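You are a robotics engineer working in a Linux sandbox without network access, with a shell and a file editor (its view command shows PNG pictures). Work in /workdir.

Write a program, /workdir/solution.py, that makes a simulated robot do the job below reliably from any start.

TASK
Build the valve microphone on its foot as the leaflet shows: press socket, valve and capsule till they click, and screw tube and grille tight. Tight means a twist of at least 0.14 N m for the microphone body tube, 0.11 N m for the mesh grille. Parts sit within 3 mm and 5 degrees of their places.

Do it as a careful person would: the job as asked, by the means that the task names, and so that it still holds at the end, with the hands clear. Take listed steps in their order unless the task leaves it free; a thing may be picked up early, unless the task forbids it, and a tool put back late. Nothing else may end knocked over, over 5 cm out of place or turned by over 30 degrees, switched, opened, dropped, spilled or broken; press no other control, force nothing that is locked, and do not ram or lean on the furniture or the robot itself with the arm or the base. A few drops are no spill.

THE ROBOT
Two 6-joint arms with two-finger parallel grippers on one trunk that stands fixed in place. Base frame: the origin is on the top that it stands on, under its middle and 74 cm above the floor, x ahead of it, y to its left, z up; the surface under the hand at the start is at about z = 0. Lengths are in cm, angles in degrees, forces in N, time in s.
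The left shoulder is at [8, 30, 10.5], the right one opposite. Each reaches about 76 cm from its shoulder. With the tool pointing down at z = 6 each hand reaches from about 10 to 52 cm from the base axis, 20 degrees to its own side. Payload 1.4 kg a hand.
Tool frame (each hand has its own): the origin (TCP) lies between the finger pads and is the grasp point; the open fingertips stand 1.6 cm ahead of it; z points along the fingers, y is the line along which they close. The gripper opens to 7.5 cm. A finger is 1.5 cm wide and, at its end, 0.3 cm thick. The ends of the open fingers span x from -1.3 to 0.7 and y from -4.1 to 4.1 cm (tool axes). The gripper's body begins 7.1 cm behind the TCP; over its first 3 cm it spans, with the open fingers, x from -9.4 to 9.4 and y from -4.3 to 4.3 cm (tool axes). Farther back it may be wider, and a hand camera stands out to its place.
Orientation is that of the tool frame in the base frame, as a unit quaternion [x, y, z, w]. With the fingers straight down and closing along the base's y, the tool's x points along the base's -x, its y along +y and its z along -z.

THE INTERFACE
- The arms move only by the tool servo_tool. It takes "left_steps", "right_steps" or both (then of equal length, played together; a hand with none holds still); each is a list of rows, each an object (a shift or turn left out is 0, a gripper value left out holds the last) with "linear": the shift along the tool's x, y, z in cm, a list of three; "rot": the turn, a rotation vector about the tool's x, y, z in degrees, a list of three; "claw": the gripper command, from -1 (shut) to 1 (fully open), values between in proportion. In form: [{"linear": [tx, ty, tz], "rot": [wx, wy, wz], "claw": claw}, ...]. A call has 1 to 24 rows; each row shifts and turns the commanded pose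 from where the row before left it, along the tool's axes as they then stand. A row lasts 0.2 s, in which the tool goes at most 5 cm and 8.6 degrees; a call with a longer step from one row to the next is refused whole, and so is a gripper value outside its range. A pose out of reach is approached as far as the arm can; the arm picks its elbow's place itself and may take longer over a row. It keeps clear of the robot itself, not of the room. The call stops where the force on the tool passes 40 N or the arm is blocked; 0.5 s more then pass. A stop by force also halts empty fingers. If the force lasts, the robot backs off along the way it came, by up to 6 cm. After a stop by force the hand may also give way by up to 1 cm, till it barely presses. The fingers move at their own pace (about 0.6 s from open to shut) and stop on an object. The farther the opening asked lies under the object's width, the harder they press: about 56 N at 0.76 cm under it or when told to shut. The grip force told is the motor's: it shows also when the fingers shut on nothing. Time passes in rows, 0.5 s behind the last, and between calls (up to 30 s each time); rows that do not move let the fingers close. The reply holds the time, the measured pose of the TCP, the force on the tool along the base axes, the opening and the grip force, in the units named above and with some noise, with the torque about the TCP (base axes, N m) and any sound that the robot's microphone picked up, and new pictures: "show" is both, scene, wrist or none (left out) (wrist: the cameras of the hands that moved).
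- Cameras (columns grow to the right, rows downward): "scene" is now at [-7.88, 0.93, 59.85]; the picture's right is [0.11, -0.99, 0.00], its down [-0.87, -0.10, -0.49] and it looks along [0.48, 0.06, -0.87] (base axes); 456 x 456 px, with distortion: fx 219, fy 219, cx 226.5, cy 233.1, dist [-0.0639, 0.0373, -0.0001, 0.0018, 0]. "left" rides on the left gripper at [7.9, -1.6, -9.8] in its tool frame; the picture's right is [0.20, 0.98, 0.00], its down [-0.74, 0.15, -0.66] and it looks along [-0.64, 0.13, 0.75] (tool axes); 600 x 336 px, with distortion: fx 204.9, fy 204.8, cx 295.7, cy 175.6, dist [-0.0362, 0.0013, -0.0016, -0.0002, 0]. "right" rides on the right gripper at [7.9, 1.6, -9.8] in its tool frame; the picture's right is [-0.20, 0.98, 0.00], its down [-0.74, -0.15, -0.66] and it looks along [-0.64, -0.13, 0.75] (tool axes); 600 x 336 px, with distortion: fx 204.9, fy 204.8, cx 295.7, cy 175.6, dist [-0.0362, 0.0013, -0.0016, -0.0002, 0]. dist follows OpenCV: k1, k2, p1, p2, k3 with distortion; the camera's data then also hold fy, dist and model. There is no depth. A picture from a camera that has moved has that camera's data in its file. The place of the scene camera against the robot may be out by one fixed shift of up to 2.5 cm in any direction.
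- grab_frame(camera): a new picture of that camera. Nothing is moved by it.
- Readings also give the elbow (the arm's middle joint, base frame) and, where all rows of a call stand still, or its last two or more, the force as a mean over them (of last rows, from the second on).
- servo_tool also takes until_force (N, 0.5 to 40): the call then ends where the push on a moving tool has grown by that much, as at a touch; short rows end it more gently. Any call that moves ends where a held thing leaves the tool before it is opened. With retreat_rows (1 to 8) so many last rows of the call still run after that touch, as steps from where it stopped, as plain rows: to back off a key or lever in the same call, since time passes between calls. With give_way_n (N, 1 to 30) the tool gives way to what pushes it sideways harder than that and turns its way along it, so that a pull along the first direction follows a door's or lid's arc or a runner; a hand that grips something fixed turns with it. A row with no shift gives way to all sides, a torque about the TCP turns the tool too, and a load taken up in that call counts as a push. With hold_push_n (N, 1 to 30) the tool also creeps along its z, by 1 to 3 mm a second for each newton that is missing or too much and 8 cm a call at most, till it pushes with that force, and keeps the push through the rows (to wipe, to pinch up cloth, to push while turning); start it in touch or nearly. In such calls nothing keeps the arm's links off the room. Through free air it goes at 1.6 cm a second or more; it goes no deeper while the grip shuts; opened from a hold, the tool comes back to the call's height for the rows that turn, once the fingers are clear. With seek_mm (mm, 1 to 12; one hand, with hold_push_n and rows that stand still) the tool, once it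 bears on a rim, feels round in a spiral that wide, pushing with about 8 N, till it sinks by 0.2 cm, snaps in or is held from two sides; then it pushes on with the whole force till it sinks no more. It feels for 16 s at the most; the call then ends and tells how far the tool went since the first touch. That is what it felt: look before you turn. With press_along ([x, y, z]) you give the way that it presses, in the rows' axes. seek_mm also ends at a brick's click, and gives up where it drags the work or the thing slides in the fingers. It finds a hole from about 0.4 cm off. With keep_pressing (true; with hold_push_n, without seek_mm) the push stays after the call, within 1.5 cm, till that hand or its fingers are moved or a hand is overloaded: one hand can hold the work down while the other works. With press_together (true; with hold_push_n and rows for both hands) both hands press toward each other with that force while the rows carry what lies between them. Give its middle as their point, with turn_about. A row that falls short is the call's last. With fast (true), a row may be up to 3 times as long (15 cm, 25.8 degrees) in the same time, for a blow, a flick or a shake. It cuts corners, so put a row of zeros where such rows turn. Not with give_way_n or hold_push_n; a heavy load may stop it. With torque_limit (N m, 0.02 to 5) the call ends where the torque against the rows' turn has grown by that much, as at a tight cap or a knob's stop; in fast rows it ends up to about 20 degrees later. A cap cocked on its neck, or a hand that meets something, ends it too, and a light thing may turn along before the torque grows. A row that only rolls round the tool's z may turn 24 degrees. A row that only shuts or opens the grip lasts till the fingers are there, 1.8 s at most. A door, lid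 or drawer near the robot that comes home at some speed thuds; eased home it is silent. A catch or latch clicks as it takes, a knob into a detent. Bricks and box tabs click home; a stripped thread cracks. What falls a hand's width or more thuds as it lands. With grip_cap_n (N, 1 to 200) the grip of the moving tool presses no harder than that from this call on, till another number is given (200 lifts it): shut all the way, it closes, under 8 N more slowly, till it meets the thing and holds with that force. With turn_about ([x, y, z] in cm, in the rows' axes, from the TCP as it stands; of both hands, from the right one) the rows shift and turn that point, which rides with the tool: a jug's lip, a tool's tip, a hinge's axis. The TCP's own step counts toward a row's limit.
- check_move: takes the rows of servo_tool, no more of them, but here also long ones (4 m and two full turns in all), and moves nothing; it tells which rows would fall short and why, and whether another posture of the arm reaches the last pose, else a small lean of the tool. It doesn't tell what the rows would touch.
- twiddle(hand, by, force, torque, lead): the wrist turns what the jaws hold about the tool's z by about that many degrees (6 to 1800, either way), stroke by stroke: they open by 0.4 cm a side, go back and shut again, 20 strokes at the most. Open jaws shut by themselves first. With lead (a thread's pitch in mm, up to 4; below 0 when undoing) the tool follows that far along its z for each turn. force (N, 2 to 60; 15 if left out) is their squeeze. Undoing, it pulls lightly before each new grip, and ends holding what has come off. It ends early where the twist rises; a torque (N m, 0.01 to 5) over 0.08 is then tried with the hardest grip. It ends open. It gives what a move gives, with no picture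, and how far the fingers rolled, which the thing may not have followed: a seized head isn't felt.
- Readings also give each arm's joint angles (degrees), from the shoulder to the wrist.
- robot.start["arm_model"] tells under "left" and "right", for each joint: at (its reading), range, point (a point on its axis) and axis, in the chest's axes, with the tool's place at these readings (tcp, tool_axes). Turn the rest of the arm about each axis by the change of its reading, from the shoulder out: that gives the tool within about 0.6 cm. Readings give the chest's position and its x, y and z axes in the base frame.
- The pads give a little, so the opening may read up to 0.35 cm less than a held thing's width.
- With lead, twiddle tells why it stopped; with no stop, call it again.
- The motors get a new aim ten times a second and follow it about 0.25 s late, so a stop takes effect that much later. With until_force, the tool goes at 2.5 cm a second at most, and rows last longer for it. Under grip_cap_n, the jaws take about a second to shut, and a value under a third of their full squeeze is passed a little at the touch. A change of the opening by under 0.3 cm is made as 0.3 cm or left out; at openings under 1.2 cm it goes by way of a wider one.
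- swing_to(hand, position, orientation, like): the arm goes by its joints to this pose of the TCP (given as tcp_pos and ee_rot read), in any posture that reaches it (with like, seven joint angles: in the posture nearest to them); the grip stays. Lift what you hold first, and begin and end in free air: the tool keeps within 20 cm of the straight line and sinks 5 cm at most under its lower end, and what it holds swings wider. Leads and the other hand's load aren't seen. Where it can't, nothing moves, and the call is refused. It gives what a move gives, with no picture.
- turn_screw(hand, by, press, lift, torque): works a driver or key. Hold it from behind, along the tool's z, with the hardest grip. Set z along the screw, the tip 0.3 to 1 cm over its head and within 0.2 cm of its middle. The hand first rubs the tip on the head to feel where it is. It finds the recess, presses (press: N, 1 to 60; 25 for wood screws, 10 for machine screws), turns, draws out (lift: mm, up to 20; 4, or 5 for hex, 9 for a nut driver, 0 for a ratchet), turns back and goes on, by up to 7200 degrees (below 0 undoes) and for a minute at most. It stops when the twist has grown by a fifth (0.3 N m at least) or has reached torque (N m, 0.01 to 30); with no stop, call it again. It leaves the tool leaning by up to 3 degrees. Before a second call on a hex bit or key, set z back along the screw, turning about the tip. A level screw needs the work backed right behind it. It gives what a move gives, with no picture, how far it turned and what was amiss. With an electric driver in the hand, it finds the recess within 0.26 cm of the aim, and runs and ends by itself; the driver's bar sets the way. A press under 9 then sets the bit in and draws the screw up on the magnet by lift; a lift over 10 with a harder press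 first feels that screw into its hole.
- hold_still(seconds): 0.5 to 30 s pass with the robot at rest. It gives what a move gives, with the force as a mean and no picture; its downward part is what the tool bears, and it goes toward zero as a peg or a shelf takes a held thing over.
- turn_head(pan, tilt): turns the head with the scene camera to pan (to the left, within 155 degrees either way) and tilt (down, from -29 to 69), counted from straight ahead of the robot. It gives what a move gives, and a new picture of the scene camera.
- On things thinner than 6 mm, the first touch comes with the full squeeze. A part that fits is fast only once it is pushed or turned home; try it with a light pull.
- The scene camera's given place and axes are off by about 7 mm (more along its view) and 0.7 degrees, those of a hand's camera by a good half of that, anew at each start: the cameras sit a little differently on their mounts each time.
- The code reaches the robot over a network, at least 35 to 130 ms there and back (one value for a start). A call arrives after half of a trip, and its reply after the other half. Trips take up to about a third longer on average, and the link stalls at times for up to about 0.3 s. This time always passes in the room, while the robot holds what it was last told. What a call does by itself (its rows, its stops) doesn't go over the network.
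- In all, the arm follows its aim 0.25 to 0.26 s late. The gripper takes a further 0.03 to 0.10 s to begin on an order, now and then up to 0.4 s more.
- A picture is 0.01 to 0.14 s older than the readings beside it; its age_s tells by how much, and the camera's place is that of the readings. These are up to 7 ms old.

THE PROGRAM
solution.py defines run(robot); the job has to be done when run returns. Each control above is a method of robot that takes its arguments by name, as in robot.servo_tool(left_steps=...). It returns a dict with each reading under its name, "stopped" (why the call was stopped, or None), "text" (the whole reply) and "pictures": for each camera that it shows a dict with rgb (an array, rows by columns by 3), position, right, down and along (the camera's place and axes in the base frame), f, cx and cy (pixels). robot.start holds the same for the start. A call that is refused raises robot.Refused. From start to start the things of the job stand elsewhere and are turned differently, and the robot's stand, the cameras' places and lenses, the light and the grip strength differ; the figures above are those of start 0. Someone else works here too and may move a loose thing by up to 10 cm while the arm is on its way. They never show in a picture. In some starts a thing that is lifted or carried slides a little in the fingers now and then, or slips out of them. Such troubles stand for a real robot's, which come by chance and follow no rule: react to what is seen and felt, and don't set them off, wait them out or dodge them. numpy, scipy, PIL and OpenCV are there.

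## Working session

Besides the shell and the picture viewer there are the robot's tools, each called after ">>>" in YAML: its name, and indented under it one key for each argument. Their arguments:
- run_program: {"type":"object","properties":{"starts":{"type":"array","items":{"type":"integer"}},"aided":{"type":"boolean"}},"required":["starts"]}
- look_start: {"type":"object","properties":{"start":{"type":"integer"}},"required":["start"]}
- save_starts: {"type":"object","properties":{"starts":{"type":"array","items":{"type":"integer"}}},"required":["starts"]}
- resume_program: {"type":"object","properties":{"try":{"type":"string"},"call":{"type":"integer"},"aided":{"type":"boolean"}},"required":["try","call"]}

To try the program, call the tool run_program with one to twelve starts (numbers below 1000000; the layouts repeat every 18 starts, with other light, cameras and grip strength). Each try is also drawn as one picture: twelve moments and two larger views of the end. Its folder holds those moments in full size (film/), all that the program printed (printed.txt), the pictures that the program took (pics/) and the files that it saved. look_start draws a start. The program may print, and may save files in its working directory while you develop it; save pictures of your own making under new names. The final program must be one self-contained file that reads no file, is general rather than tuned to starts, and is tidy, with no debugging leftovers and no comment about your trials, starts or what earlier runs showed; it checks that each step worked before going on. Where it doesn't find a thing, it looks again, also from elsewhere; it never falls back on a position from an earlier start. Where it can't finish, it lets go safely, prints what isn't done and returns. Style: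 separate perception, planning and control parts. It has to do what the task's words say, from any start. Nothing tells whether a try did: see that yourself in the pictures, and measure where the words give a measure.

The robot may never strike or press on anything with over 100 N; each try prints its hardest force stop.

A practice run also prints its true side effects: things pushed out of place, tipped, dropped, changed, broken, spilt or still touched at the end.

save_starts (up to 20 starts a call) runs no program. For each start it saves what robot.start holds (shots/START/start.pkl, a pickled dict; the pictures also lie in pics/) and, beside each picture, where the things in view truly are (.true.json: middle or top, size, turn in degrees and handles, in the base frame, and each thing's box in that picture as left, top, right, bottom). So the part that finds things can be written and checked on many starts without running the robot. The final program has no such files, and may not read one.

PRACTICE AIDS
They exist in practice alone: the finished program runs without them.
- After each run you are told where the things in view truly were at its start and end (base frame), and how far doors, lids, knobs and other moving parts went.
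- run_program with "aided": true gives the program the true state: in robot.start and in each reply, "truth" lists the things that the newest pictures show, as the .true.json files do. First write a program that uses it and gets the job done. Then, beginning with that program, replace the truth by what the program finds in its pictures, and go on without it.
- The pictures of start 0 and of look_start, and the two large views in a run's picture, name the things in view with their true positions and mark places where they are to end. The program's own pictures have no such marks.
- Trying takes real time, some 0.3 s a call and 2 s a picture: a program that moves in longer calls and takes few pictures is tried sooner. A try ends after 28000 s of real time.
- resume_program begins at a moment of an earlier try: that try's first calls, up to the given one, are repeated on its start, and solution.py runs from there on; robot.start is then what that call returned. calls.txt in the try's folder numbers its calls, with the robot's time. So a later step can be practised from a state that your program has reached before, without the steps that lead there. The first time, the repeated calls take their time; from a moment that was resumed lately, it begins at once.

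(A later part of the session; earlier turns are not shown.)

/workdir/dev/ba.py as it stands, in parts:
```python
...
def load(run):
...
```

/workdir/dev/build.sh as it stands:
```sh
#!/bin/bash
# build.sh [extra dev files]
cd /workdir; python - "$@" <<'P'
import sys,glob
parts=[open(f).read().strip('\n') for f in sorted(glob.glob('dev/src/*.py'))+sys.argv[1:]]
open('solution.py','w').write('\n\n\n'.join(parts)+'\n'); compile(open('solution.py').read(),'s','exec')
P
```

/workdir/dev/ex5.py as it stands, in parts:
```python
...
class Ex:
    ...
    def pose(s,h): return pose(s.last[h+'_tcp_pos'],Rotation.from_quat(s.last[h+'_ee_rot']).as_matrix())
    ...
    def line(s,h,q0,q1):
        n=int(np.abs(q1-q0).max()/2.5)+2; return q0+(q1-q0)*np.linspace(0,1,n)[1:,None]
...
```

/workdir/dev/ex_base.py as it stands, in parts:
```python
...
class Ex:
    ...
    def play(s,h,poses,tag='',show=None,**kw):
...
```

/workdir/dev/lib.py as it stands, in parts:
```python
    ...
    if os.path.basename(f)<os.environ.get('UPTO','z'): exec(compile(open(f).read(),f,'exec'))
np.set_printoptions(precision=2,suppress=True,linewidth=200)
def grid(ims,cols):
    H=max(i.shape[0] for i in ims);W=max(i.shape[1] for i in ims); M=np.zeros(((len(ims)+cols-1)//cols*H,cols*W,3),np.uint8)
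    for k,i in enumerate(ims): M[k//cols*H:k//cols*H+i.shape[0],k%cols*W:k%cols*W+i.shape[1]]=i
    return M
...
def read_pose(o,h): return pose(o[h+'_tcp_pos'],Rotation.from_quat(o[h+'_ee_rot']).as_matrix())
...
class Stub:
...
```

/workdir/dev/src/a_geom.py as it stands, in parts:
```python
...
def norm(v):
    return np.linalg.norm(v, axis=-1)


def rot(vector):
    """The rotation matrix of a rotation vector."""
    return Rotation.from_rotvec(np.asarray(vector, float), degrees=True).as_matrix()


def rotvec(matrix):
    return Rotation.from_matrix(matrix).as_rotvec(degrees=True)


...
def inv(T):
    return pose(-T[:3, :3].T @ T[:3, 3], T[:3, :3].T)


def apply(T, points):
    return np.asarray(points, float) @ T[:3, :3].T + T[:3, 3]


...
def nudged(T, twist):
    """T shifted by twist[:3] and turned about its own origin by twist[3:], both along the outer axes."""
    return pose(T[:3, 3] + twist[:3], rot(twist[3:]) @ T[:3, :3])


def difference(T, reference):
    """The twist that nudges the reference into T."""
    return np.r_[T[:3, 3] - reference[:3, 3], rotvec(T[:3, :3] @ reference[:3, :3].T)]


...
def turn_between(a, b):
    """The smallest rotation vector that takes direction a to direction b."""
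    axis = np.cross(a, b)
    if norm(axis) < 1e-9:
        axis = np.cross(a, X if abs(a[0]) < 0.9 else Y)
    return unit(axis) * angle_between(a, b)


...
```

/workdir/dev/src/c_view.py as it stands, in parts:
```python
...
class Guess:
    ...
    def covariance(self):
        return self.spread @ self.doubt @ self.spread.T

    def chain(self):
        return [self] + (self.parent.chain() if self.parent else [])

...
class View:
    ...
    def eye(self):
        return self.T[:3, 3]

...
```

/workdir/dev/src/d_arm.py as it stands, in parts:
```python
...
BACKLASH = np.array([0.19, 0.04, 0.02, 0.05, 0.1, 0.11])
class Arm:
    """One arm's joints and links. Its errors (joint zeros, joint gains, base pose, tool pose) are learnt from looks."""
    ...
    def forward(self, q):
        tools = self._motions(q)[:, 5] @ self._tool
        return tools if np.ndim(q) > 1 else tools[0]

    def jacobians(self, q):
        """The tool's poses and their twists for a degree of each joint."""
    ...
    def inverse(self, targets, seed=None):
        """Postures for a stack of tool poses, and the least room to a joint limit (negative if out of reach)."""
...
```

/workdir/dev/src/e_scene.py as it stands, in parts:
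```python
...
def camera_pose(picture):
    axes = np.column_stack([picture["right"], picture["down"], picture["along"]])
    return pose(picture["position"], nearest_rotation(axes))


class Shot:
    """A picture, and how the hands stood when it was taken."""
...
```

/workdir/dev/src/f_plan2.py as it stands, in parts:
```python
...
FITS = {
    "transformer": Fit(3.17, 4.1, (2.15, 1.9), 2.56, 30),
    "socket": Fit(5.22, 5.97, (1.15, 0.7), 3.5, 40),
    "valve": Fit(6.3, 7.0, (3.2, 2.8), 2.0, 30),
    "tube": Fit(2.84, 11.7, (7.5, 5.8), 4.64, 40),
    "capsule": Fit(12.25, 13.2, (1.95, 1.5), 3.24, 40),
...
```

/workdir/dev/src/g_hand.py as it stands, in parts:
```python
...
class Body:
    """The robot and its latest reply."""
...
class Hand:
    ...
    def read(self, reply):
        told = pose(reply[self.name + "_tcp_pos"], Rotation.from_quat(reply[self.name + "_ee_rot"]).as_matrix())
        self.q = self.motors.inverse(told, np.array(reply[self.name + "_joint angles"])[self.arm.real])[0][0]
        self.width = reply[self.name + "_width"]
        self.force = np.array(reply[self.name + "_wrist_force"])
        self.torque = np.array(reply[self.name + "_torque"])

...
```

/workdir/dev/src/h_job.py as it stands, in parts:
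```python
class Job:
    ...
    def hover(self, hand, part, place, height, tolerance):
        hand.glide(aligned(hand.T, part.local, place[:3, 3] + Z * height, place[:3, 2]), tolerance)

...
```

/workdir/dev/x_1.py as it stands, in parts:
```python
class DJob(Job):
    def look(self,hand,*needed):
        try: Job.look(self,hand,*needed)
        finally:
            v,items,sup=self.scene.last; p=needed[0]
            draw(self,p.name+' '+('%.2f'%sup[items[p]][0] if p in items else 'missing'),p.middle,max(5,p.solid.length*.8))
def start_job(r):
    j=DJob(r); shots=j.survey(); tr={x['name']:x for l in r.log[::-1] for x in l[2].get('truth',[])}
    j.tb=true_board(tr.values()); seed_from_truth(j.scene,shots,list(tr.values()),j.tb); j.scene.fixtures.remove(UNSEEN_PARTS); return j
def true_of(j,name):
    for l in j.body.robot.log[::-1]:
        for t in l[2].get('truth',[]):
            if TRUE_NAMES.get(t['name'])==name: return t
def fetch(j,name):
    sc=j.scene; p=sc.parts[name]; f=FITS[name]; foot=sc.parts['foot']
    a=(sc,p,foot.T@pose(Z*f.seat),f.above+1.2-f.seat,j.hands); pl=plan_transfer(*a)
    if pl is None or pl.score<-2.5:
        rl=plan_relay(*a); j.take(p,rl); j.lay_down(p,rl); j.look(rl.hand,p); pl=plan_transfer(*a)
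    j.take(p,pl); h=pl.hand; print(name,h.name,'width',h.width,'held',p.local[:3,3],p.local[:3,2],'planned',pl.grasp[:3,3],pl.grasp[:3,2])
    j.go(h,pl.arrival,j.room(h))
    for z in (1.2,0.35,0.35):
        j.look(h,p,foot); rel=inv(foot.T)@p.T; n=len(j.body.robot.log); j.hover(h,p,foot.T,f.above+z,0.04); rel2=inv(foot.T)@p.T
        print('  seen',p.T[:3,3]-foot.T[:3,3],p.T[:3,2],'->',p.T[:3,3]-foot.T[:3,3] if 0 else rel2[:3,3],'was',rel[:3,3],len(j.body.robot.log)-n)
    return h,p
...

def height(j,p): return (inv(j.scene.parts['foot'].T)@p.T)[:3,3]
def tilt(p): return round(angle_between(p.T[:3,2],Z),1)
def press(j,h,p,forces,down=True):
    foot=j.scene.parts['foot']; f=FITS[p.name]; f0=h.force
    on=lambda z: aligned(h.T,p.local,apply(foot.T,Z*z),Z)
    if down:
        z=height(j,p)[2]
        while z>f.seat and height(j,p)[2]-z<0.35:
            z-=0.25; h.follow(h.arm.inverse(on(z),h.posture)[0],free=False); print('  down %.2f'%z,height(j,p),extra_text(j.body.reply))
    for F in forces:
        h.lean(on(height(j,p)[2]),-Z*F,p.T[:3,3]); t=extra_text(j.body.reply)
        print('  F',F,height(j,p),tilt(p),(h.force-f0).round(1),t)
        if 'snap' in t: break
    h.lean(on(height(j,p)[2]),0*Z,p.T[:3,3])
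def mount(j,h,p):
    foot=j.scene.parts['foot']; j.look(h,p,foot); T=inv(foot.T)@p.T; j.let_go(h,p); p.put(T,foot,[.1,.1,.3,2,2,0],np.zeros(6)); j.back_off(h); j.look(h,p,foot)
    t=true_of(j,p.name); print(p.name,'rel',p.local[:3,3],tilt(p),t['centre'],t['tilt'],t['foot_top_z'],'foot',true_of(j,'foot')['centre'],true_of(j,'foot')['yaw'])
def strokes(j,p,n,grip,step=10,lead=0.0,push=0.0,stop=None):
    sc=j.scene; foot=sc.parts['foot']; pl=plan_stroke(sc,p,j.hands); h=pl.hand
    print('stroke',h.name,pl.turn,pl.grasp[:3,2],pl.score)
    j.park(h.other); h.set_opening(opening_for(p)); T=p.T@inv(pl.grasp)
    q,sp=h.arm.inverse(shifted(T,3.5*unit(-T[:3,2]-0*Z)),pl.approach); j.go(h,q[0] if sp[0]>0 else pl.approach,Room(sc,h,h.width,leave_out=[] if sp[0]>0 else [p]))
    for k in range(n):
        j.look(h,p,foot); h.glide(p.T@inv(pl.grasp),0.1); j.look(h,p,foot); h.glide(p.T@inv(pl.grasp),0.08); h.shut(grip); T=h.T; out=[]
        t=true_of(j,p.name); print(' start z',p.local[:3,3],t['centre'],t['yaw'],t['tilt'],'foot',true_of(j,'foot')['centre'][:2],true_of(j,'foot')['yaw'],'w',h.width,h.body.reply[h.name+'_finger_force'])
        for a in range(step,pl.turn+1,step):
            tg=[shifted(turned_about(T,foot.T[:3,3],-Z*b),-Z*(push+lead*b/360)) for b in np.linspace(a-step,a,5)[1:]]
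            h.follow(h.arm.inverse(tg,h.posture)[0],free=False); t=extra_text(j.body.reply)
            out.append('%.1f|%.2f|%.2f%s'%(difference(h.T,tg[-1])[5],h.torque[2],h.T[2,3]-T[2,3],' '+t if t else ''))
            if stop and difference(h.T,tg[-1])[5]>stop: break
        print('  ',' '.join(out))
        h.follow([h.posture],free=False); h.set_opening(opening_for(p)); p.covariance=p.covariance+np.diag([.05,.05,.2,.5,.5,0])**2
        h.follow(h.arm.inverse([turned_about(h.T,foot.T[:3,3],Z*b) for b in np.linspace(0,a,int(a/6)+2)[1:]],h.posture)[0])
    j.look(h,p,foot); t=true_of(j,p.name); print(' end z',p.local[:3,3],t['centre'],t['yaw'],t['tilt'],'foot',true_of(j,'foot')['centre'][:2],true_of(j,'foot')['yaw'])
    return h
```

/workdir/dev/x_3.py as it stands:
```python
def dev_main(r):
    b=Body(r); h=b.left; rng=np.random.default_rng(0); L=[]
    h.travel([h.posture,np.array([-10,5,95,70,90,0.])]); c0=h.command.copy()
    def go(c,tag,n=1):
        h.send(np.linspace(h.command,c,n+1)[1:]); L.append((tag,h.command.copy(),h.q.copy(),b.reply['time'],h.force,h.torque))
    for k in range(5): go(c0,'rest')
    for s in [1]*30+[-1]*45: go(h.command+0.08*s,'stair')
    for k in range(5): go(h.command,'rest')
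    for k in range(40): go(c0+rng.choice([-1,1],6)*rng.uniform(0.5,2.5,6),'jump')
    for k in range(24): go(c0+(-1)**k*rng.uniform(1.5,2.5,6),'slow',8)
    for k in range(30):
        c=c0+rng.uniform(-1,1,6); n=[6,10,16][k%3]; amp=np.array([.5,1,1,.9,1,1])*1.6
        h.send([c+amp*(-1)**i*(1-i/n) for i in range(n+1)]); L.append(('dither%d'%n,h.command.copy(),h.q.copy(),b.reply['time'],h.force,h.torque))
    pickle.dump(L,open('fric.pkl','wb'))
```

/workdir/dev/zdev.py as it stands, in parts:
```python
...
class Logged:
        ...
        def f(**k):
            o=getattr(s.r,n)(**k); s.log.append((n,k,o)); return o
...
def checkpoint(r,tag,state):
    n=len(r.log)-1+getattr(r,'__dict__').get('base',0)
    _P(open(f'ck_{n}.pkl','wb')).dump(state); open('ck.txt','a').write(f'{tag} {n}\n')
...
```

```bash
cd /workdir/dev; cat > plot.py <<'P'
import cv2,numpy as np
def plot(series,w=600,h=260,title='',ylim=None,dots=True):
    im=np.full((h,w,3),255,np.uint8); xs=np.concatenate([s[0] for s in series]); ys=np.concatenate([s[1] for s in series])
    x0,x1=xs.min(),xs.max(); y0,y1=ylim or (ys.min(),ys.max()); f=lambda x,y:(int(35+(x-x0)/(x1-x0+1e-9)*(w-45)),int(h-12-(y-y0)/(y1-y0+1e-9)*(h-28)))
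    for y in np.linspace(y0,y1,5): cv2.line(im,f(x0,y),f(x1,y),(220,220,220)); cv2.putText(im,'%.2f'%y,(0,f(x0,y)[1]+3),0,.33,(0,0,0))
    for s,c in zip(series,[(200,0,0),(0,0,220),(0,150,0),(0,140,220),(150,0,150)]*3):
        p=[f(*a) for a in zip(s[0],s[1])]
        if len(s)<3:
            for a,b in zip(p,p[1:]): cv2.line(im,a,b,c)
        for a in p: cv2.circle(im,a,2,c,-1)
    cv2.putText(im,title+' x %.1f..%.1f'%(x0,x1),(40,11),0,.4,(0,0,0)); return im
P
cat > k6.py <<'P'
from lib import *; from plot import plot
L=pickle.load(open(sorted(glob.glob('../runs/*/fric.pkl'))[-1],'rb')); C=np.array([l[1] for l in L]);Q=np.array([l[2] for l in L]); n=np.arange(len(L))
cv2.imwrite('/tmp/a.png',grid([plot([(n,(C-Q)[:,j])],1200,190,'lag j%d'%(j+1),(-1.2,1.2)) for j in range(6)],1))
P
python k6.py
```

```text
Traceback (most recent call last):
  File "/workdir/dev/k6.py", line 2, in <module>
    L=pickle.load(open(sorted(glob.glob('../runs/*/fric.pkl'))[-1],'rb')); C=np.array([l[1] for l in L]);Q=np.array([l[2] for l in L]); n=np.arange(len(L))
                       ~~~~~~~~~~~~~~~~~~~~~~~~~~~~~~~~~~~~~~~^^^^
IndexError: list index out of range
```

View /tmp/a.png

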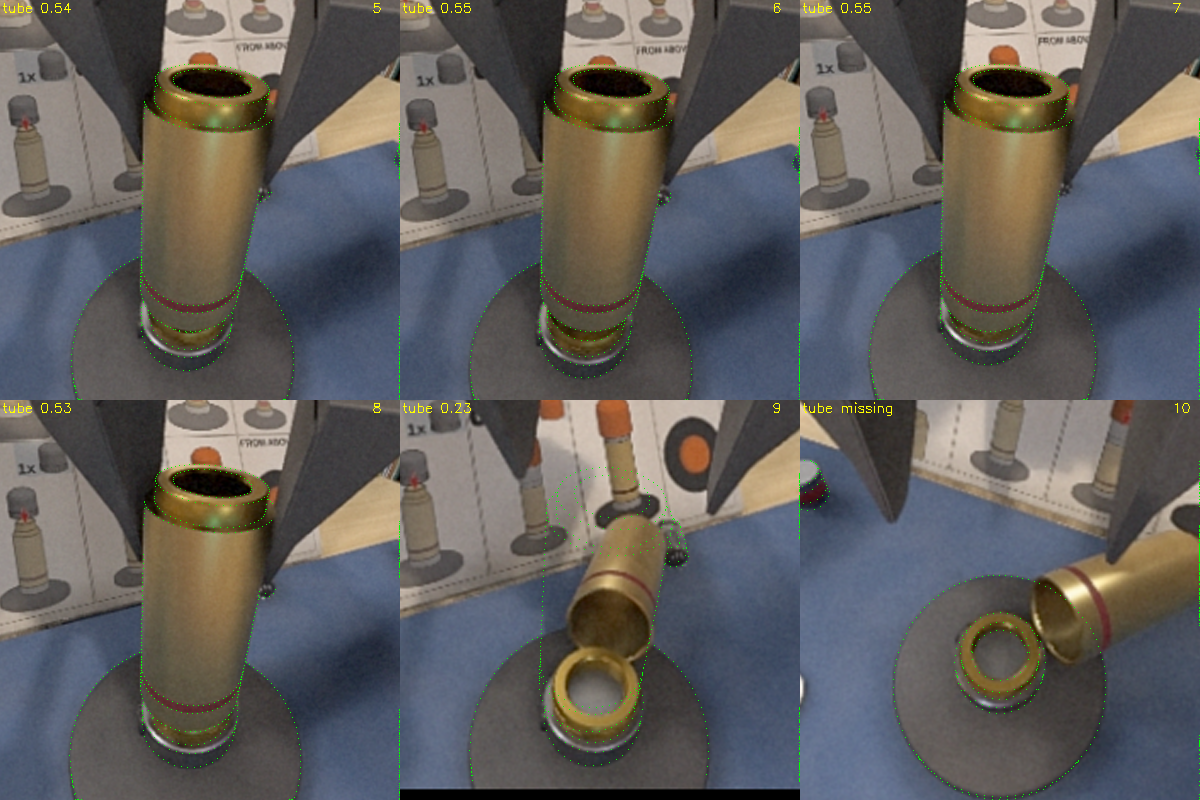

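```bash
cd /workdir/dev; sed -i "s/rng.uniform(0.5,2.5,6),'jump')/rng.uniform(0.4,1.4,6),'jump')/" x_3.py; sed -i 's/1,1,.9,1,1\])\*1.6/1,1,.9,1,1])*1.3/; s/h.send(\[c+amp/go(c,"pre",2); h.send([c+amp/' x_3.py; cd ..; dev/build.sh dev/zdev.py dev/x_3.py
```

```text
(no output)
```

>>> run_program:
  starts: [5]
  aided: true

```text
start 5: the program ran to its end; ended at 314 s after 210 calls; force stops 0; side effects: none; picture: runs/016_start5/film.png
truly, at the start (base frame, cm): microphone foot middle [31.6, 10.2, 3.2], turned -14.0 degrees; output transformer middle [38.0, 28.3, 2.5], turned -95.0 degrees; foam pop shield middle [17.1, 17.3, 3.5], turned -40.0 degrees; valve socket middle [31.9, 29.4, 2.0], turned 47.0 degrees; glass valve middle [41.5, -2.0, 2.2], turned 64.0 degrees; microphone body tube middle [36.3, -5.1, 6.3], turned -90.0 degrees; microphone capsule middle [16.7, -2.9, 1.4], turned 70.0 degrees; mesh grille middle [37.7, -21.5, 3.5], turned 162.0 degrees; microphone leaflet middle [53.9, 7.9, 13.3], turned -90.0 degrees; microphone kit board middle [30.8, 7.9, 0.8], turned -90.0 degrees; yellow kids t-shirt middle [31.2, 52.7, 2.7], its own corners (two of the hem, then the upper outer ends) [[24.3, 54.2, 0.1], [37.8, 63.7, 0.7], [38.8, 50.0, 0.2], [31.0, 51.4, 0.1]], the middle of its top edge [37.4, 49.9, 0.6], 20% lying open; stickers stock case middle [73.5, -20.0, 4.0], turned 0.0 degrees
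truly, at the end (base frame, cm): microphone foot middle [31.6, 10.2, 3.2], turned -14.0 degrees; output transformer middle [38.0, 28.3, 2.5], turned -95.0 degrees; foam pop shield middle [17.1, 17.3, 3.5], turned -40.0 degrees; valve socket middle [31.9, 29.4, 2.0], turned 47.0 degrees; glass valve middle [41.5, -2.0, 2.2], turned 64.0 degrees; microphone body tube middle [36.3, -5.1, 6.3], turned -90.0 degrees; microphone capsule middle [16.7, -2.9, 1.4], turned 70.0 degrees; mesh grille middle [37.7, -21.5, 3.5], turned 162.0 degrees; yellow kids t-shirt middle [31.2, 52.7, 2.7], its own corners (two of the hem, then the upper outer ends) [[24.3, 54.2, 0.1], [37.8, 63.7, 0.7], [38.8, 50.0, 0.2], [31.0, 51.4, 0.1]], the middle of its top edge [37.4, 49.9, 0.6], 20% lying open; microphone kit board middle [30.8, 7.9, 0.8], turned -90.0 degrees; microphone leaflet middle [53.9, 7.9, 13.3], turned -90.0 degrees; stickers stock case middle [73.5, -20.0, 4.0], turned 0.0 degrees
```

```bash
cd /workdir/dev; python k6.py
```

```text
(no output)
```

View /tmp/a.png

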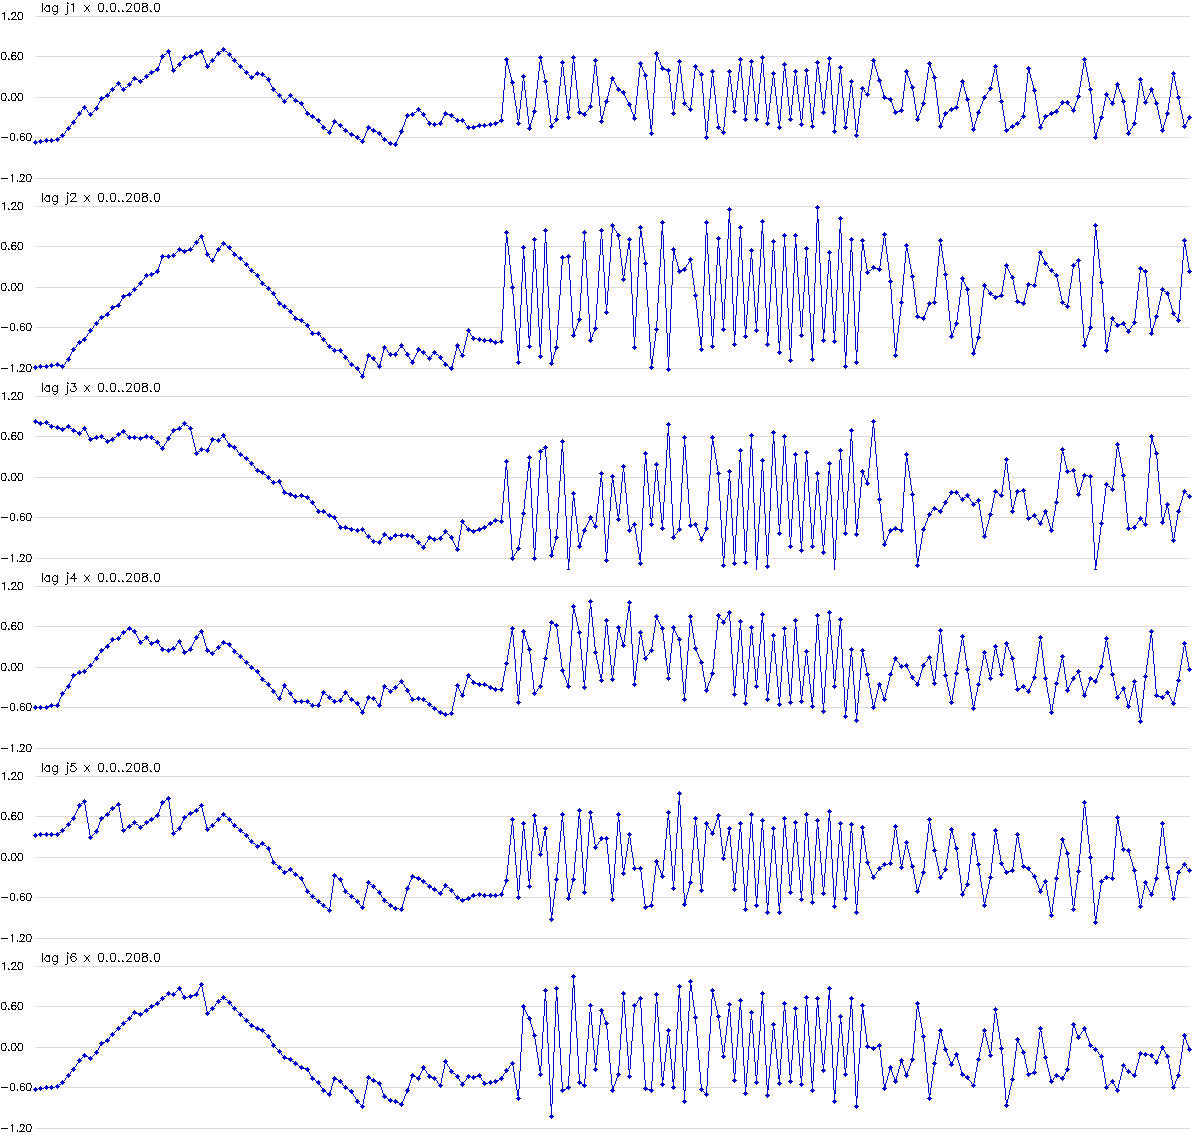

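```bash
cd /workdir/dev; python - <<'P'
import pickle,numpy as np
np.set_printoptions(precision=5,suppress=True,linewidth=200)
log=pickle.load(open('../runs/016_start5/log.pkl','rb'))
for n,k,o in log[2:20]: print(o['left_tcp_pos'],o['left_ee_rot'],o['left_joint angles'],o['left_elbow'],'|',o['right_tcp_pos'],o['right_ee_rot'],o['right_joint angles'])
p=log[0][2]['pictures']['left']; print({k:v for k,v in p.items() if k!='rgb'})
P
```

```text
[34.94, 35.1, 13.87] [-0.085, 0.993, 0.01, 0.083] [-9.8, 5.5, 0.0, 94.8, 70.1, 90.3, 0.0] [10.51, 30.8, 36.79] | [39.82, -29.42, 12.19] [0.002, 1.0, 0.006, -0.01] [0.6, 25.9, 0.0, 73.6, 81.6, 89.3, 0.8]
[34.93, 35.1, 13.87] [-0.085, 0.993, 0.01, 0.083] [-9.8, 5.5, 0.0, 94.8, 70.1, 90.3, -0.1] [10.51, 30.8, 36.79] | [39.82, -29.42, 12.19] [0.002, 1.0, 0.006, -0.01] [0.6, 25.9, 0.0, 73.6, 81.6, 89.3, 0.8]
[34.93, 35.11, 13.87] [-0.085, 0.993, 0.01, 0.083] [-9.8, 5.5, 0.0, 94.8, 70.1, 90.3, -0.1] [10.51, 30.8, 36.79] | [39.82, -29.42, 12.19] [0.002, 1.0, 0.006, -0.01] [0.6, 25.9, 0.0, 73.6, 81.6, 89.3, 0.8]
[34.92, 35.11, 13.86] [-0.085, 0.993, 0.01, 0.083] [-9.8, 5.5, 0.0, 94.8, 70.1, 90.3, -0.1] [10.51, 30.8, 36.79] | [39.82, -29.42, 12.2] [0.002, 1.0, 0.006, -0.01] [0.6, 25.9, 0.0, 73.6, 81.6, 89.3, 0.8]
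[34.91, 35.12, 13.86] [-0.085, 0.993, 0.01, 0.083] [-9.9, 5.5, 0.0, 94.8, 70.1, 90.3, -0.1] [10.51, 30.8, 36.79] | [39.82, -29.42, 12.2] [0.002, 1.0, 0.006, -0.01] [0.6, 25.9, 0.0, 73.6, 81.6, 89.3, 0.8]
[34.92, 35.11, 13.76] [-0.085, 0.993, 0.01, 0.082] [-9.9, 5.5, 0.0, 95.1, 69.9, 90.3, -0.1] [10.51, 30.8, 36.79] | [39.82, -29.42, 12.2] [0.002, 1.0, 0.006, -0.01] [0.6, 25.9, 0.0, 73.6, 81.6, 89.3, 0.8]
[34.91, 35.12, 13.75] [-0.085, 0.993, 0.01, 0.082] [-9.9, 5.5, 0.0, 95.1, 69.9, 90.3, -0.1] [10.51, 30.8, 36.79] | [39.82, -29.42, 12.2] [0.002, 1.0, 0.006, -0.01] [0.6, 25.9, 0.0, 73.6, 81.6, 89.3, 0.8]
[34.88, 35.12, 13.72] [-0.085, 0.993, 0.01, 0.082] [-9.9, 5.5, 0.0, 95.2, 69.9, 90.3, -0.1] [10.39, 30.79, 36.82] | [39.82, -29.42, 12.2] [0.002, 1.0, 0.006, -0.01] [0.6, 25.9, 0.0, 73.6, 81.6, 89.3, 0.8]
[34.82, 35.11, 13.68] [-0.085, 0.993, 0.009, 0.081] [-9.9, 5.5, 0.0, 95.2, 69.9, 90.3, -0.1] [10.49, 30.81, 36.81] | [39.82, -29.42, 12.2] [0.002, 1.0, 0.006, -0.01] [0.6, 25.9, 0.0, 73.6, 81.6, 89.3, 0.8]
[34.79, 35.11, 13.66] [-0.085, 0.993, 0.009, 0.08] [-9.9, 5.5, 0.0, 95.3, 69.9, 90.3, -0.1] [10.4, 30.81, 36.8] | [39.82, -29.42, 12.2] [0.002, 1.0, 0.006, -0.01] [0.6, 25.9, 0.0, 73.6, 81.6, 89.3, 0.8]
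[34.68, 35.17, 13.58] [-0.085, 0.993, 0.014, 0.078] [-9.8, 5.5, 0.0, 95.5, 69.9, 90.7, -0.1] [10.4, 30.81, 36.8] | [39.82, -29.42, 12.2] [0.002, 1.0, 0.006, -0.01] [0.6, 25.9, 0.0, 73.6, 81.6, 89.3, 0.8]
[34.67, 35.17, 13.57] [-0.085, 0.993, 0.014, 0.078] [-9.8, 5.5, 0.0, 95.6, 69.9, 90.7, -0.1] [10.4, 30.81, 36.8] | [39.82, -29.42, 12.2] [0.002, 1.0, 0.006, -0.01] [0.6, 25.9, 0.0, 73.6, 81.6, 89.3, 0.8]
[34.66, 35.17, 13.55] [-0.085, 0.993, 0.013, 0.078] [-9.8, 5.5, 0.0, 95.6, 69.9, 90.7, -0.1] [10.4, 30.81, 36.8] | [39.82, -29.42, 12.2] [0.002, 1.0, 0.006, -0.01] [0.6, 25.9, 0.0, 73.6, 81.6, 89.3, 0.8]
[34.59, 35.15, 13.46] [-0.085, 0.993, 0.013, 0.076] [-9.8, 5.5, 0.0, 95.8, 69.9, 90.7, -0.1] [10.4, 30.81, 36.8] | [39.82, -29.42, 12.2] [0.002, 1.0, 0.006, -0.01] [0.6, 25.9, 0.0, 73.6, 81.6, 89.3, 0.8]
[34.58, 35.15, 13.45] [-0.085, 0.993, 0.013, 0.076] [-9.8, 5.5, 0.0, 95.8, 69.9, 90.7, -0.1] [10.4, 30.81, 36.8] | [39.82, -29.42, 12.2] [0.002, 1.0, 0.006, -0.01] [0.6, 25.9, 0.0, 73.6, 81.6, 89.3, 0.8]
[34.55, 35.15, 13.43] [-0.085, 0.993, 0.013, 0.075] [-9.8, 5.5, 0.0, 95.8, 70.0, 90.7, -0.1] [10.4, 30.81, 36.8] | [39.82, -29.42, 12.2] [0.002, 1.0, 0.006, -0.01] [0.6, 25.9, 0.0, 73.6, 81.6, 89.3, 0.8]
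[34.53, 35.2, 13.44] [-0.084, 0.994, 0.017, 0.075] [-9.6, 5.5, 0.0, 95.9, 70.0, 91.2, 0.0] [10.51, 30.79, 36.8] | [39.82, -29.42, 12.2] [0.002, 1.0, 0.006, -0.01] [0.6, 25.9, 0.0, 73.6, 81.6, 89.3, 0.8]
[34.46, 35.19, 13.35] [-0.084, 0.994, 0.017, 0.073] [-9.6, 5.5, 0.0, 96.0, 70.0, 91.3, 0.0] [10.51, 30.79, 36.8] | [39.82, -29.42, 12.2] [0.002, 1.0, 0.006, -0.01] [0.6, 25.9, 0.0, 73.6, 81.6, 89.3, 0.8]
{'position': array([31.99, 27.89, 21.86]), 'right': array([-0.2077,  0.9781, -0.0088]), 'down': array([0.7461, 0.1643, 0.6453]), 'along': array([ 0.6327,  0.1275, -0.7639]), 'f': 204.9, 'cx': 295.7, 'cy': 175.6, 'fy': 204.8, 'dist': array([-0.0362,  0.0013, -0.0016, -0.0002,  0.    ]), 'model': 'radial', 'age_s': 0.033}
```

```bash
cd /workdir/dev; cat > k7.py <<'P'
from lib import *; from plot import plot
for d in ('011_start9','014_start5'):
  log=pickle.load(open(f'../runs/{d}/log.pkl','rb')); b=Body(Stub(log[0][2]))
  for h in b.hands:
    R=[];E=[]
    for n,k,o in log:
        h.read(o); r=np.array(o[h.name+'_joint angles'])[h.arm.real]; R.append(h.q-r); E.append(difference(h.motors.forward(r),read_pose(o,h.name)))
    print(d,h.name,'q-r',np.mean(R,0).round(3),np.std(R,0).round(3),'pose',np.mean(E,0).round(3),np.std(E,0).round(3))
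print(log[0][2]['arm_model']['left'])
P
sed -i 's/precision=2/precision=3/' lib.py; python k7.py; sed -i 's/precision=3/precision=2/' lib.py
```

```text
011_start9 left q-r [-0.006 -0.031  0.046 -0.01  -0.007 -0.006] [0.046 0.06  0.065 0.067 0.05  0.058] pose [ 0.016 -0.009  0.002 -0.005 -0.004  0.003] [0.02  0.021 0.02  0.055 0.066 0.062]
011_start9 right q-r [ 0.032 -0.02   0.022 -0.002  0.029  0.005] [0.039 0.057 0.08  0.066 0.053 0.062] pose [ 0.005 -0.012  0.003  0.021 -0.015 -0.015] [0.017 0.018 0.022 0.048 0.044 0.063]
014_start5 left q-r [-0.004  0.022  0.003 -0.037 -0.007 -0.001] [0.035 0.058 0.084 0.073 0.061 0.056] pose [-0.017  0.008  0.012  0.013  0.012  0.   ] [0.021 0.019 0.026 0.06  0.06  0.063]
014_start5 right q-r [-0.013 -0.002  0.04  -0.05  -0.009 -0.012] [0.05  0.059 0.068 0.063 0.073 0.06 ] pose [-0.011  0.007  0.014 -0.001  0.01  -0.002] [0.017 0.02  0.019 0.053 0.064 0.058]
{'at': [0.52, 25.16, 0.0, 75.37, 80.16, 89.4, 0.86], 'range': [[-148.0, 173.0], [-88.0, 118.0], [0.0, 0.0], [2.0, 175.0], [-88.0, 88.0], [2.0, 178.0], [-118.0, 118.0]], 'point': [[6.0, 30.0, -4.09], [8.0, 29.98, 0.0], [8.0, 29.98, 0.0], [19.22, 29.88, 23.9], [44.41, 29.65, 25.32], [48.27, 29.62, 17.87], [44.27, 29.62, 14.39]], 'axis': [[0.0, 0.0, -1.0], [0.0091, 1.0, 0.0], [0.0, 0.0, 0.0], [0.0091, 1.0, 0.0], [0.0091, 1.0, 0.0], [0.9999, -0.0091, -0.0121], [0.0122, 0.0103, 0.9999]], 'slides': [False, False, False, False, False, False, False], 'tcp': [39.71, 29.45, 1.35], 'tool_axes': [[-0.9999, -0.006, 0.0123], [-0.0061, 0.9999, -0.0102], [-0.0122, -0.0103, -0.9999]]}
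```

```bash
cd /workdir/dev; python - <<'P'
s=open('src/g_hand.py').read()
s=s.replace('''        self.q = self.motors.inverse(told, np.array(reply[self.name + "_joint angles"])[self.arm.real])[0][0]
''','''        angles = np.array(reply[self.name + "_joint angles"])[self.arm.real]
        tools, J = self.motors.jacobians(angles)
        weighted = J[0].T * [25, 25, 25, 0.5, 0.5, 0.5]
        self.q = angles + np.linalg.solve(weighted @ J[0] + np.eye(6), weighted @ difference(told, tools[0]))
''')
open('src/g_hand.py','w').write(s)
P
cat > k6.py <<'P'
from lib import *; from plot import plot
log=pickle.load(open('../runs/016_start5/log.pkl','rb')); b=Body(Stub(log[0][2])); h=b.left; Cm=h.motors.forward(h.q); c=h.q.copy(); C=[];Q=[]
for i,(n,k,o) in enumerate(log[1:],1):
    for r in k.get('left_steps',[]): Cm=Cm@pose(r.get('linear',[0,0,0]),rot(r.get('rot',[0,0,0]))); c=h.motors.inverse(Cm,c)[0][0]
    h.read(o); C.append(c);Q.append(h.q)
C=np.array(C);Q=np.array(Q); s=slice(1,86); ims=[]
for j in range(6):
    ims.append(plot([(C[s,j]-C[1,j],Q[s,j]-C[1,j])],600,190,'q vs cmd j%d'%(j+1)))
    k=np.arange(86,126); k2=np.arange(126,150); d=lambda k:(C[k,j]-Q[k-1,j],Q[k,j]-Q[k-1,j],1)
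    ims.append(plot([(d(k)[0],(C-Q)[k,j],1)],600,190,'end lag vs first lag',(-1.3,1.3)))
cv2.imwrite('/tmp/a.png',grid(ims,2))
P
python k6.py
```

```text
(no output)
```

View /tmp/a.png

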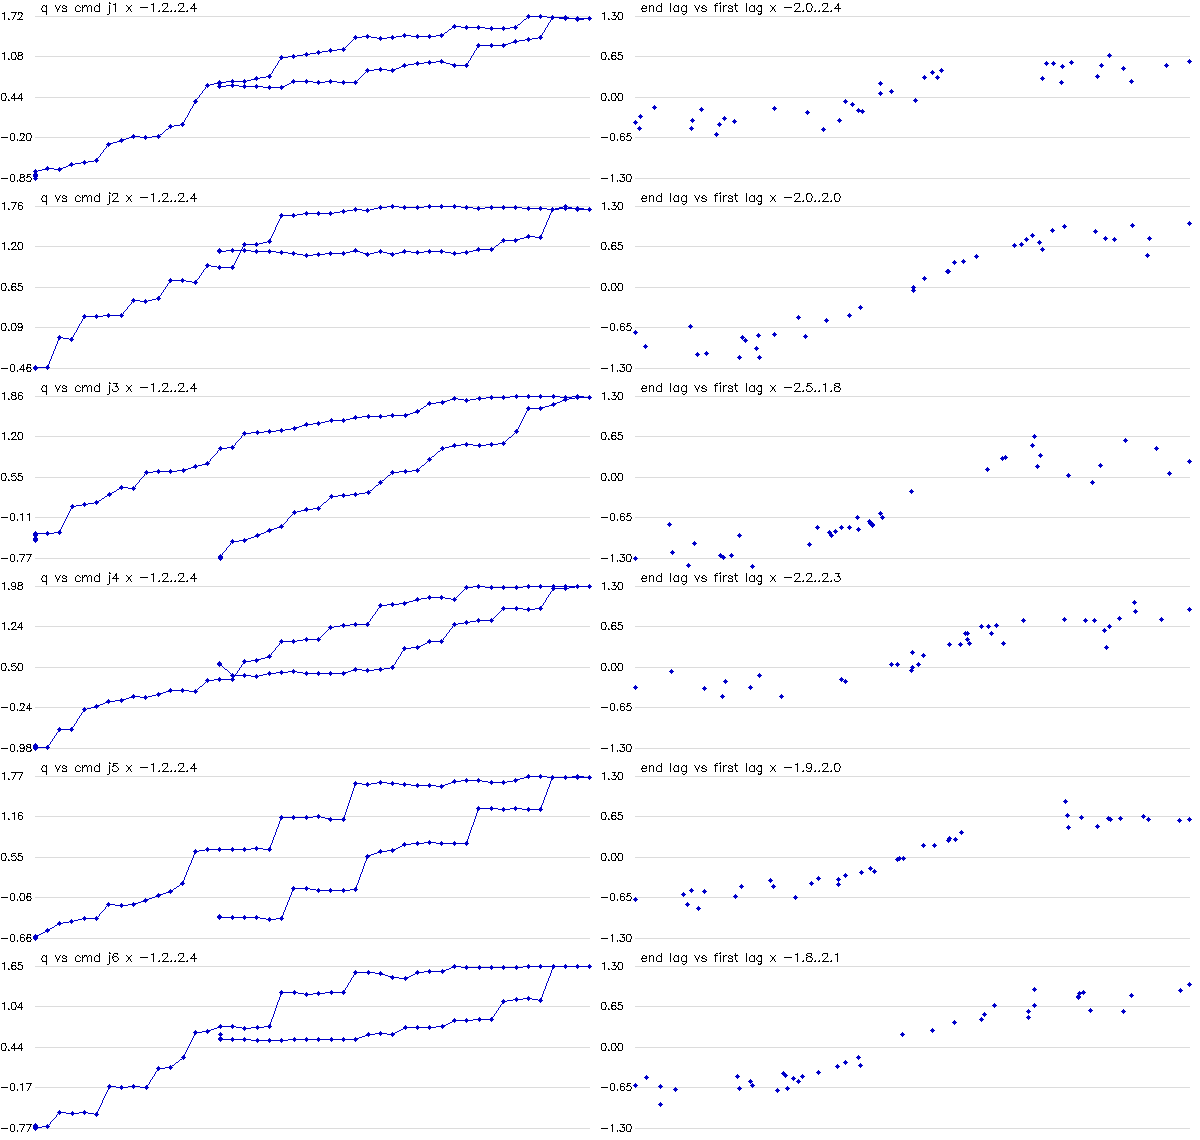

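```bash
cd /workdir/dev; cat > src/g_hand.py <<'P'
# ======================================================================================================
# Control: the two hands
# ======================================================================================================

FULL_OPENING = 7.5
REST = {"linear": [0, 0, 0]}
STIFFNESS = np.array([80.0, 80, 80, 10, 10, 10])
SHOULDER = 1


class Trouble(Exception):
    """A step did not work out."""


class Body:
    """The robot and its latest reply."""

    def __init__(self, robot):
        self.robot, self.reply, self.clicks = robot, robot.start, 0
        self.left, self.right = self.hands = [Hand(self, name) for name in ("left", "right")]
        self.left.other, self.right.other = self.right, self.left

    def call(self, control, **arguments):
        try:
            self.reply = getattr(self.robot, control)(**arguments)
        except self.robot.Refused as refusal:
            raise Trouble(f"the robot refused a call: {refusal}")
        self.clicks += any(line.startswith("heard") and ("snap" in line or "click" in line)
                           for line in self.reply["text"].splitlines())
        for hand in self.hands:
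            hand.read(self.reply)
        return self.reply

    def shoot(self, camera):
        hand = next((hand for hand in self.hands if hand.name == camera), None)
        reply = hand.servo([REST], show="wrist") if hand else self.left.servo([REST], show="scene")
        return Shot(camera, reply["pictures"][camera], self.hands)


class Lag:
    """How far each joint stays behind its command: a sag, and friction against the way it last turned."""

    def __init__(self):
        self.values = np.column_stack([np.zeros(6), [0.4, 0.8, 0.75, 0.55, 0.55, 0.6]])
        self.covariance = np.tile(np.diag([0.3, 0.1]) ** 2, (6, 1, 1))

    def expected(self, ways):
        return self.values[:, 0] + ways * self.values[:, 1]

    def doubt(self, sag):
        self.covariance[:, 0, 0] += np.square(sag)

    def learn(self, ways, lags):
        """Takes in the lags of the joints that have turned; a way of 0 says that one has not."""
        rows = np.column_stack([np.abs(ways), ways])
        spread = np.einsum("jab,jb->ja", self.covariance, rows)
        gains = spread / ((spread * rows).sum(1, keepdims=True) + 0.16 ** 2)
        self.values += gains * (lags - self.expected(ways))[:, None]
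        self.covariance -= gains[:, :, None] * spread[:, None, :]


class Hand:
    """Moves one arm. It keeps track of its command, of the joints' lag and of where they stand in their play."""

    def __init__(self, body, name):
        start = body.robot.start
        self.body, self.name, self.other = body, name, None
        self.arm, self.motors = (Arm(start["arm_model"][name], np.array(start["chest position"])) for _ in range(2))
        self.q, self.play, self.lag = None, np.zeros(6), Lag()
        self.read(start)
        self.command = self.q
        self.mount = inv(self.motors.forward(self.q)) @ camera_pose(start["pictures"][name])

    def read(self, reply):
        told = pose(reply[self.name + "_tcp_pos"], Rotation.from_quat(reply[self.name + "_ee_rot"]).as_matrix())
        angles = np.array(reply[self.name + "_joint angles"])[self.arm.real]
        tools, J = self.motors.jacobians(angles)
        weighted = J[0].T * [25, 25, 25, 0.5, 0.5, 0.5]
        q = angles + np.linalg.solve(weighted @ J[0] + np.eye(6), weighted @ difference(told, tools[0]))
        if self.q is not None:
            self.play = np.clip(self.play + q - self.q, -BACKLASH, BACKLASH)
        self.q, self.width = q, reply[self.name + "_width"]
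        self.force, self.torque = np.array(reply[self.name + "_wrist_force"]), np.array(reply[self.name + "_torque"])

    @property
    def posture(self):
        return self.q - self.play

    @property
    def T(self):
        return self.arm.forward(self.posture)

    def servo(self, rows, **options):
        return self.body.call("servo_tool", **{self.name + "_steps": rows}, **options)

    def send(self, aims):
        """Sends the command through these joint angles, one set a row, and lets the arm settle."""
        tools = self.motors.forward(np.vstack([self.command, aims]))
        steps = [inv(a) @ b for a, b in zip(tools, tools[1:])]
        rows = [{"linear": step[:3, 3].tolist(), "rot": rotvec(step[:3, :3]).tolist()} for step in steps]
        stopped = self.servo(rows + [REST])["stopped"]
        self.command = aims[-1]
        if stopped:
            self.command = self.q + self.lag.expected(0)
            self.lag.doubt(1.0)
            raise Trouble(f"the {self.name} arm was stopped: {stopped}")

    def follow(self, postures, free=True):
        """Runs through the postures, each joint led by its lag and play. Only in free air is the lag learnt."""
        aim, reached, ways = self.command, self.posture, np.zeros(6)
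        for first in range(0, len(postures), 23):
            aims, before = [], self.q
            for posture in postures[first:first + 23]:
                turning = np.abs(posture - reached) > 0.1
                ways, reached = np.where(turning, np.sign(posture - reached), ways), np.where(turning, posture, reached)
                aim = np.where(turning, posture + ways * BACKLASH + self.lag.expected(ways), aim)
                aims.append(aim)
            self.send(aims)
            self.lag.doubt(0.03 + min(0.006 * np.abs(self.q - before).sum(), 0.3))
        if free:
            self.lag.learn(ways * (np.abs(self.q - before) > 0.1), self.command - self.q)

    def travel(self, way):
        """Goes along straight lines between postures, easing into and out of each."""
        for start, end in zip(way, way[1:]):
            tools = self.arm.forward(np.linspace(start, end, 9))
            turn = sum(norm(difference(b, a)[3:]) for a, b in zip(tools, tools[1:]))
            length = norm(np.diff(tools[:, :3, 3], axis=0)).sum()
            count = int(max(length / 2.4, turn / 4.8, np.abs(end - start).max() / 5)) + 4
            pace = np.cumsum(np.minimum(np.minimum(np.arange(count) + 1, count - np.arange(count)), 3))
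            self.follow(start + (end - start) * pace[:, None] / pace[-1])

    def postures_for(self, targets):
        postures, reach = self.arm.inverse(targets, self.posture)
        if reach.min() < -0.5:
            raise Trouble(f"the {self.name} hand cannot reach")
        return postures

    def glide(self, target, tolerance=0.15, tries=4, free=True):
        """Moves the tool straight to the target and corrects until its fingertips are within the tolerance."""
        for _ in range(tries):
            T = self.T
            twist = difference(target, T)
            if norm(twist[:3]) + 0.04 * norm(twist[3:]) < tolerance:
                break
            count = int(max(norm(twist[:3]) / 0.6, norm(twist[3:]) / 2.5)) + 1
            self.follow(self.postures_for([nudged(T, twist * (k + 1) / count) for k in range(count)]), free)

    def _rates(self, point):
        """How a point that rides with the tool moves, and the tool turns, for a degree of each joint."""
        tools, J = self.arm.jacobians(self.posture)
        return J[0, :3] + np.cross(np.radians(J[0, 3:].T), point - tools[0, :3, 3]).T, J[0, 3:]

    def drop_by(self, point, depth, free=True):
        """Lowers a point that rides with the tool by the shoulder alone, so that the other joints stay where they stick."""
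        turn = -depth / self._rates(point)[0][2, SHOULDER]
        self.follow(self.posture + np.outer([0.5, 1], np.eye(6)[SHOULDER] * turn), free)

    def miss(self, point, goal):
        """How far the point would pass beside the goal, were it lowered by the shoulder alone."""
        fall = self._rates(point)[0][:, SHOULDER]
        return (goal - point - fall * (goal - point)[2] / fall[2])[:2]

    def aim(self, held, goal, gap, tolerance):
        """Brings the underside of a held part the gap above the goal, on the way that drop_by takes to it.

        A joint that slips lands a little at random, so few are turned at a time, till the result is good.
        """
        for attempt in range(12):
            part = self.T @ held
            point, (moves, turns) = part[:3, 3], self._rates(part[:3, 3])
            miss, height = self.miss(point, goal), point[2] - goal[2]
            if norm(miss) < tolerance * (1 + attempt / 12) and gap / 2 < height < 2 * gap:
                return
            sideways = moves[:2] - np.outer(moves[:2, SHOULDER], moves[2] / moves[2, SHOULDER])
            tilts = turns[:2] - np.outer(turns[:2, SHOULDER], moves[2] / moves[2, SHOULDER])
            effect, wanted = np.vstack([sideways, 0.035 * tilts]), np.r_[miss, 0.035 * turn_between(part[:3, 2], Z)[:2]]
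            options = []
            for joints in itertools.chain(*(itertools.combinations((0, 2, 3, 4, 5), count) for count in (1, 2))):
                steps = np.zeros(6)
                steps[list(joints)] = np.linalg.lstsq(effect[:, joints], wanted, rcond=None)[0].clip(-3, 3)
                scatter = sum(((0.13 + BACKLASH[joint] / 3) * norm(sideways[:, joint])) ** 2 for joint in joints)
                options.append((norm(wanted - effect @ steps) ** 2 + scatter / 3, steps))
            steps = min(options, key=lambda option: option[0])[1] * (norm(miss) >= tolerance)
            rise = gap - height - moves[2] @ steps
            steps[SHOULDER] = rise / moves[2, SHOULDER] * (abs(rise) > gap / 3)
            run_up = (np.abs(steps) < 0.35) * np.sign(steps) * 0.45 * np.where(moves[2] * steps > 0, 1, -1)
            run_up[SHOULDER] = 0
            self.follow(self.posture + np.array([steps + run_up] * 2 + [steps] * 2))

    def lean(self, target, force, point):
        """Holds the tool at the target while it presses with the force at the point, by winding up its joints."""
        posture = self.postures_for(target)[0]
        moves, _ = self._rates(point)
        torques = np.degrees(moves).T @ force / 100
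        ways = np.tanh(np.degrees(torques / STIFFNESS) + posture - self.posture)
        aim = posture + self.play + self.lag.expected(ways) + np.degrees(torques / STIFFNESS)
        count = int(np.abs(aim - self.command).max() / 2) + 2
        self.send(np.linspace(self.command, aim, count + 1)[1:])

    def relax(self):
        """Takes the strain out of the joints."""
        self.lean(self.T, 0 * Z, self.T[:3, 3])

    def set_opening(self, width, force=200):
        self.servo([{"claw": float(np.clip(2 * width / FULL_OPENING - 1, -1, 1))}, REST], grip_cap_n=force)

    def shut(self, force):
        self.servo([{"claw": -1}] + [REST] * 3, grip_cap_n=force)
        self.lag.doubt(np.array([0, 0.2, 0.2, 0.5, 0.4, 0.2]))
P
python - <<'P'
s=open('x_1.py').read()
a=s.index('    for z in (1.2,0.35,0.35):'); b=s.index('def height')
s=s[:a]+'''    j.look(h,p,foot); j.hover(h,p,foot.T,f.above+0.8,0.15)
    return h,p
def aim_at(j,h,p,mouth,offset=(0,0),gap=0.3):
    foot=j.scene.parts['foot']
    for k in range(5):
        j.look(h,p,foot); goal=apply(foot.T,[*offset,mouth]); m=h.miss(p.T[:3,3],goal); n=len(j.body.robot.log)
        print('  aim: miss',m,'h %.2f'%(p.T[2,3]-goal[2]),'tilt',tilt(p),'true',np.array(true_of(j,p.name)['centre'])-true_of(j,'foot')['centre'],'est',p.middle-foot.middle,end=' ')
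        if norm(m)<0.05 and gap/2<p.T[2,3]-goal[2]<2*gap: print(); break
        if p.T[2,3]-goal[2]>3*gap or norm(m)>.4 or tilt(p)>1.5: j.hover(h,p,foot.T,mouth+gap*1.3,0.15)
        h.aim(p.local,goal,gap,0.035); print('calls',len(j.body.robot.log)-n,'->',h.miss(p.T[:3,3],goal))
    h.drop_by(p.T[:3,3],p.T[2,3]-goal[2]+0.3,False); print('  dropped',height(j,p))
'''+s[b:]
s=s.replace("    h.lean(on(height(j,p)[2]),0*Z,p.T[:3,3])\n","    h.relax()\n").replace("h.follow([h.posture],free=False)","h.relax()")
open('x_1.py','w').write(s)
P
cat > x_2.py <<'P'
def dev_main(r):
    j=start_job(r); foot=j.scene.parts['foot']; FITS['tube']=FITS['tube']._replace(above=4.1)
    h,p=fetch(j,'tube')
    for k in range(3):
        aim_at(j,h,p,4.08); press(j,h,p,[3,6]); 
        if k<2: j.hover(h,p,foot.T,5.5,0.2)
    if height(j,p)[2]>3.9: return
    mount(j,h,p); checkpoint(r,'tube',j)
    strokes(j,p,4,12); checkpoint(r,'turned',j)
P
cd ..; dev/build.sh dev/zdev.py dev/seed.py dev/x_1.py dev/x_2.py
```

```text
(no output)
```

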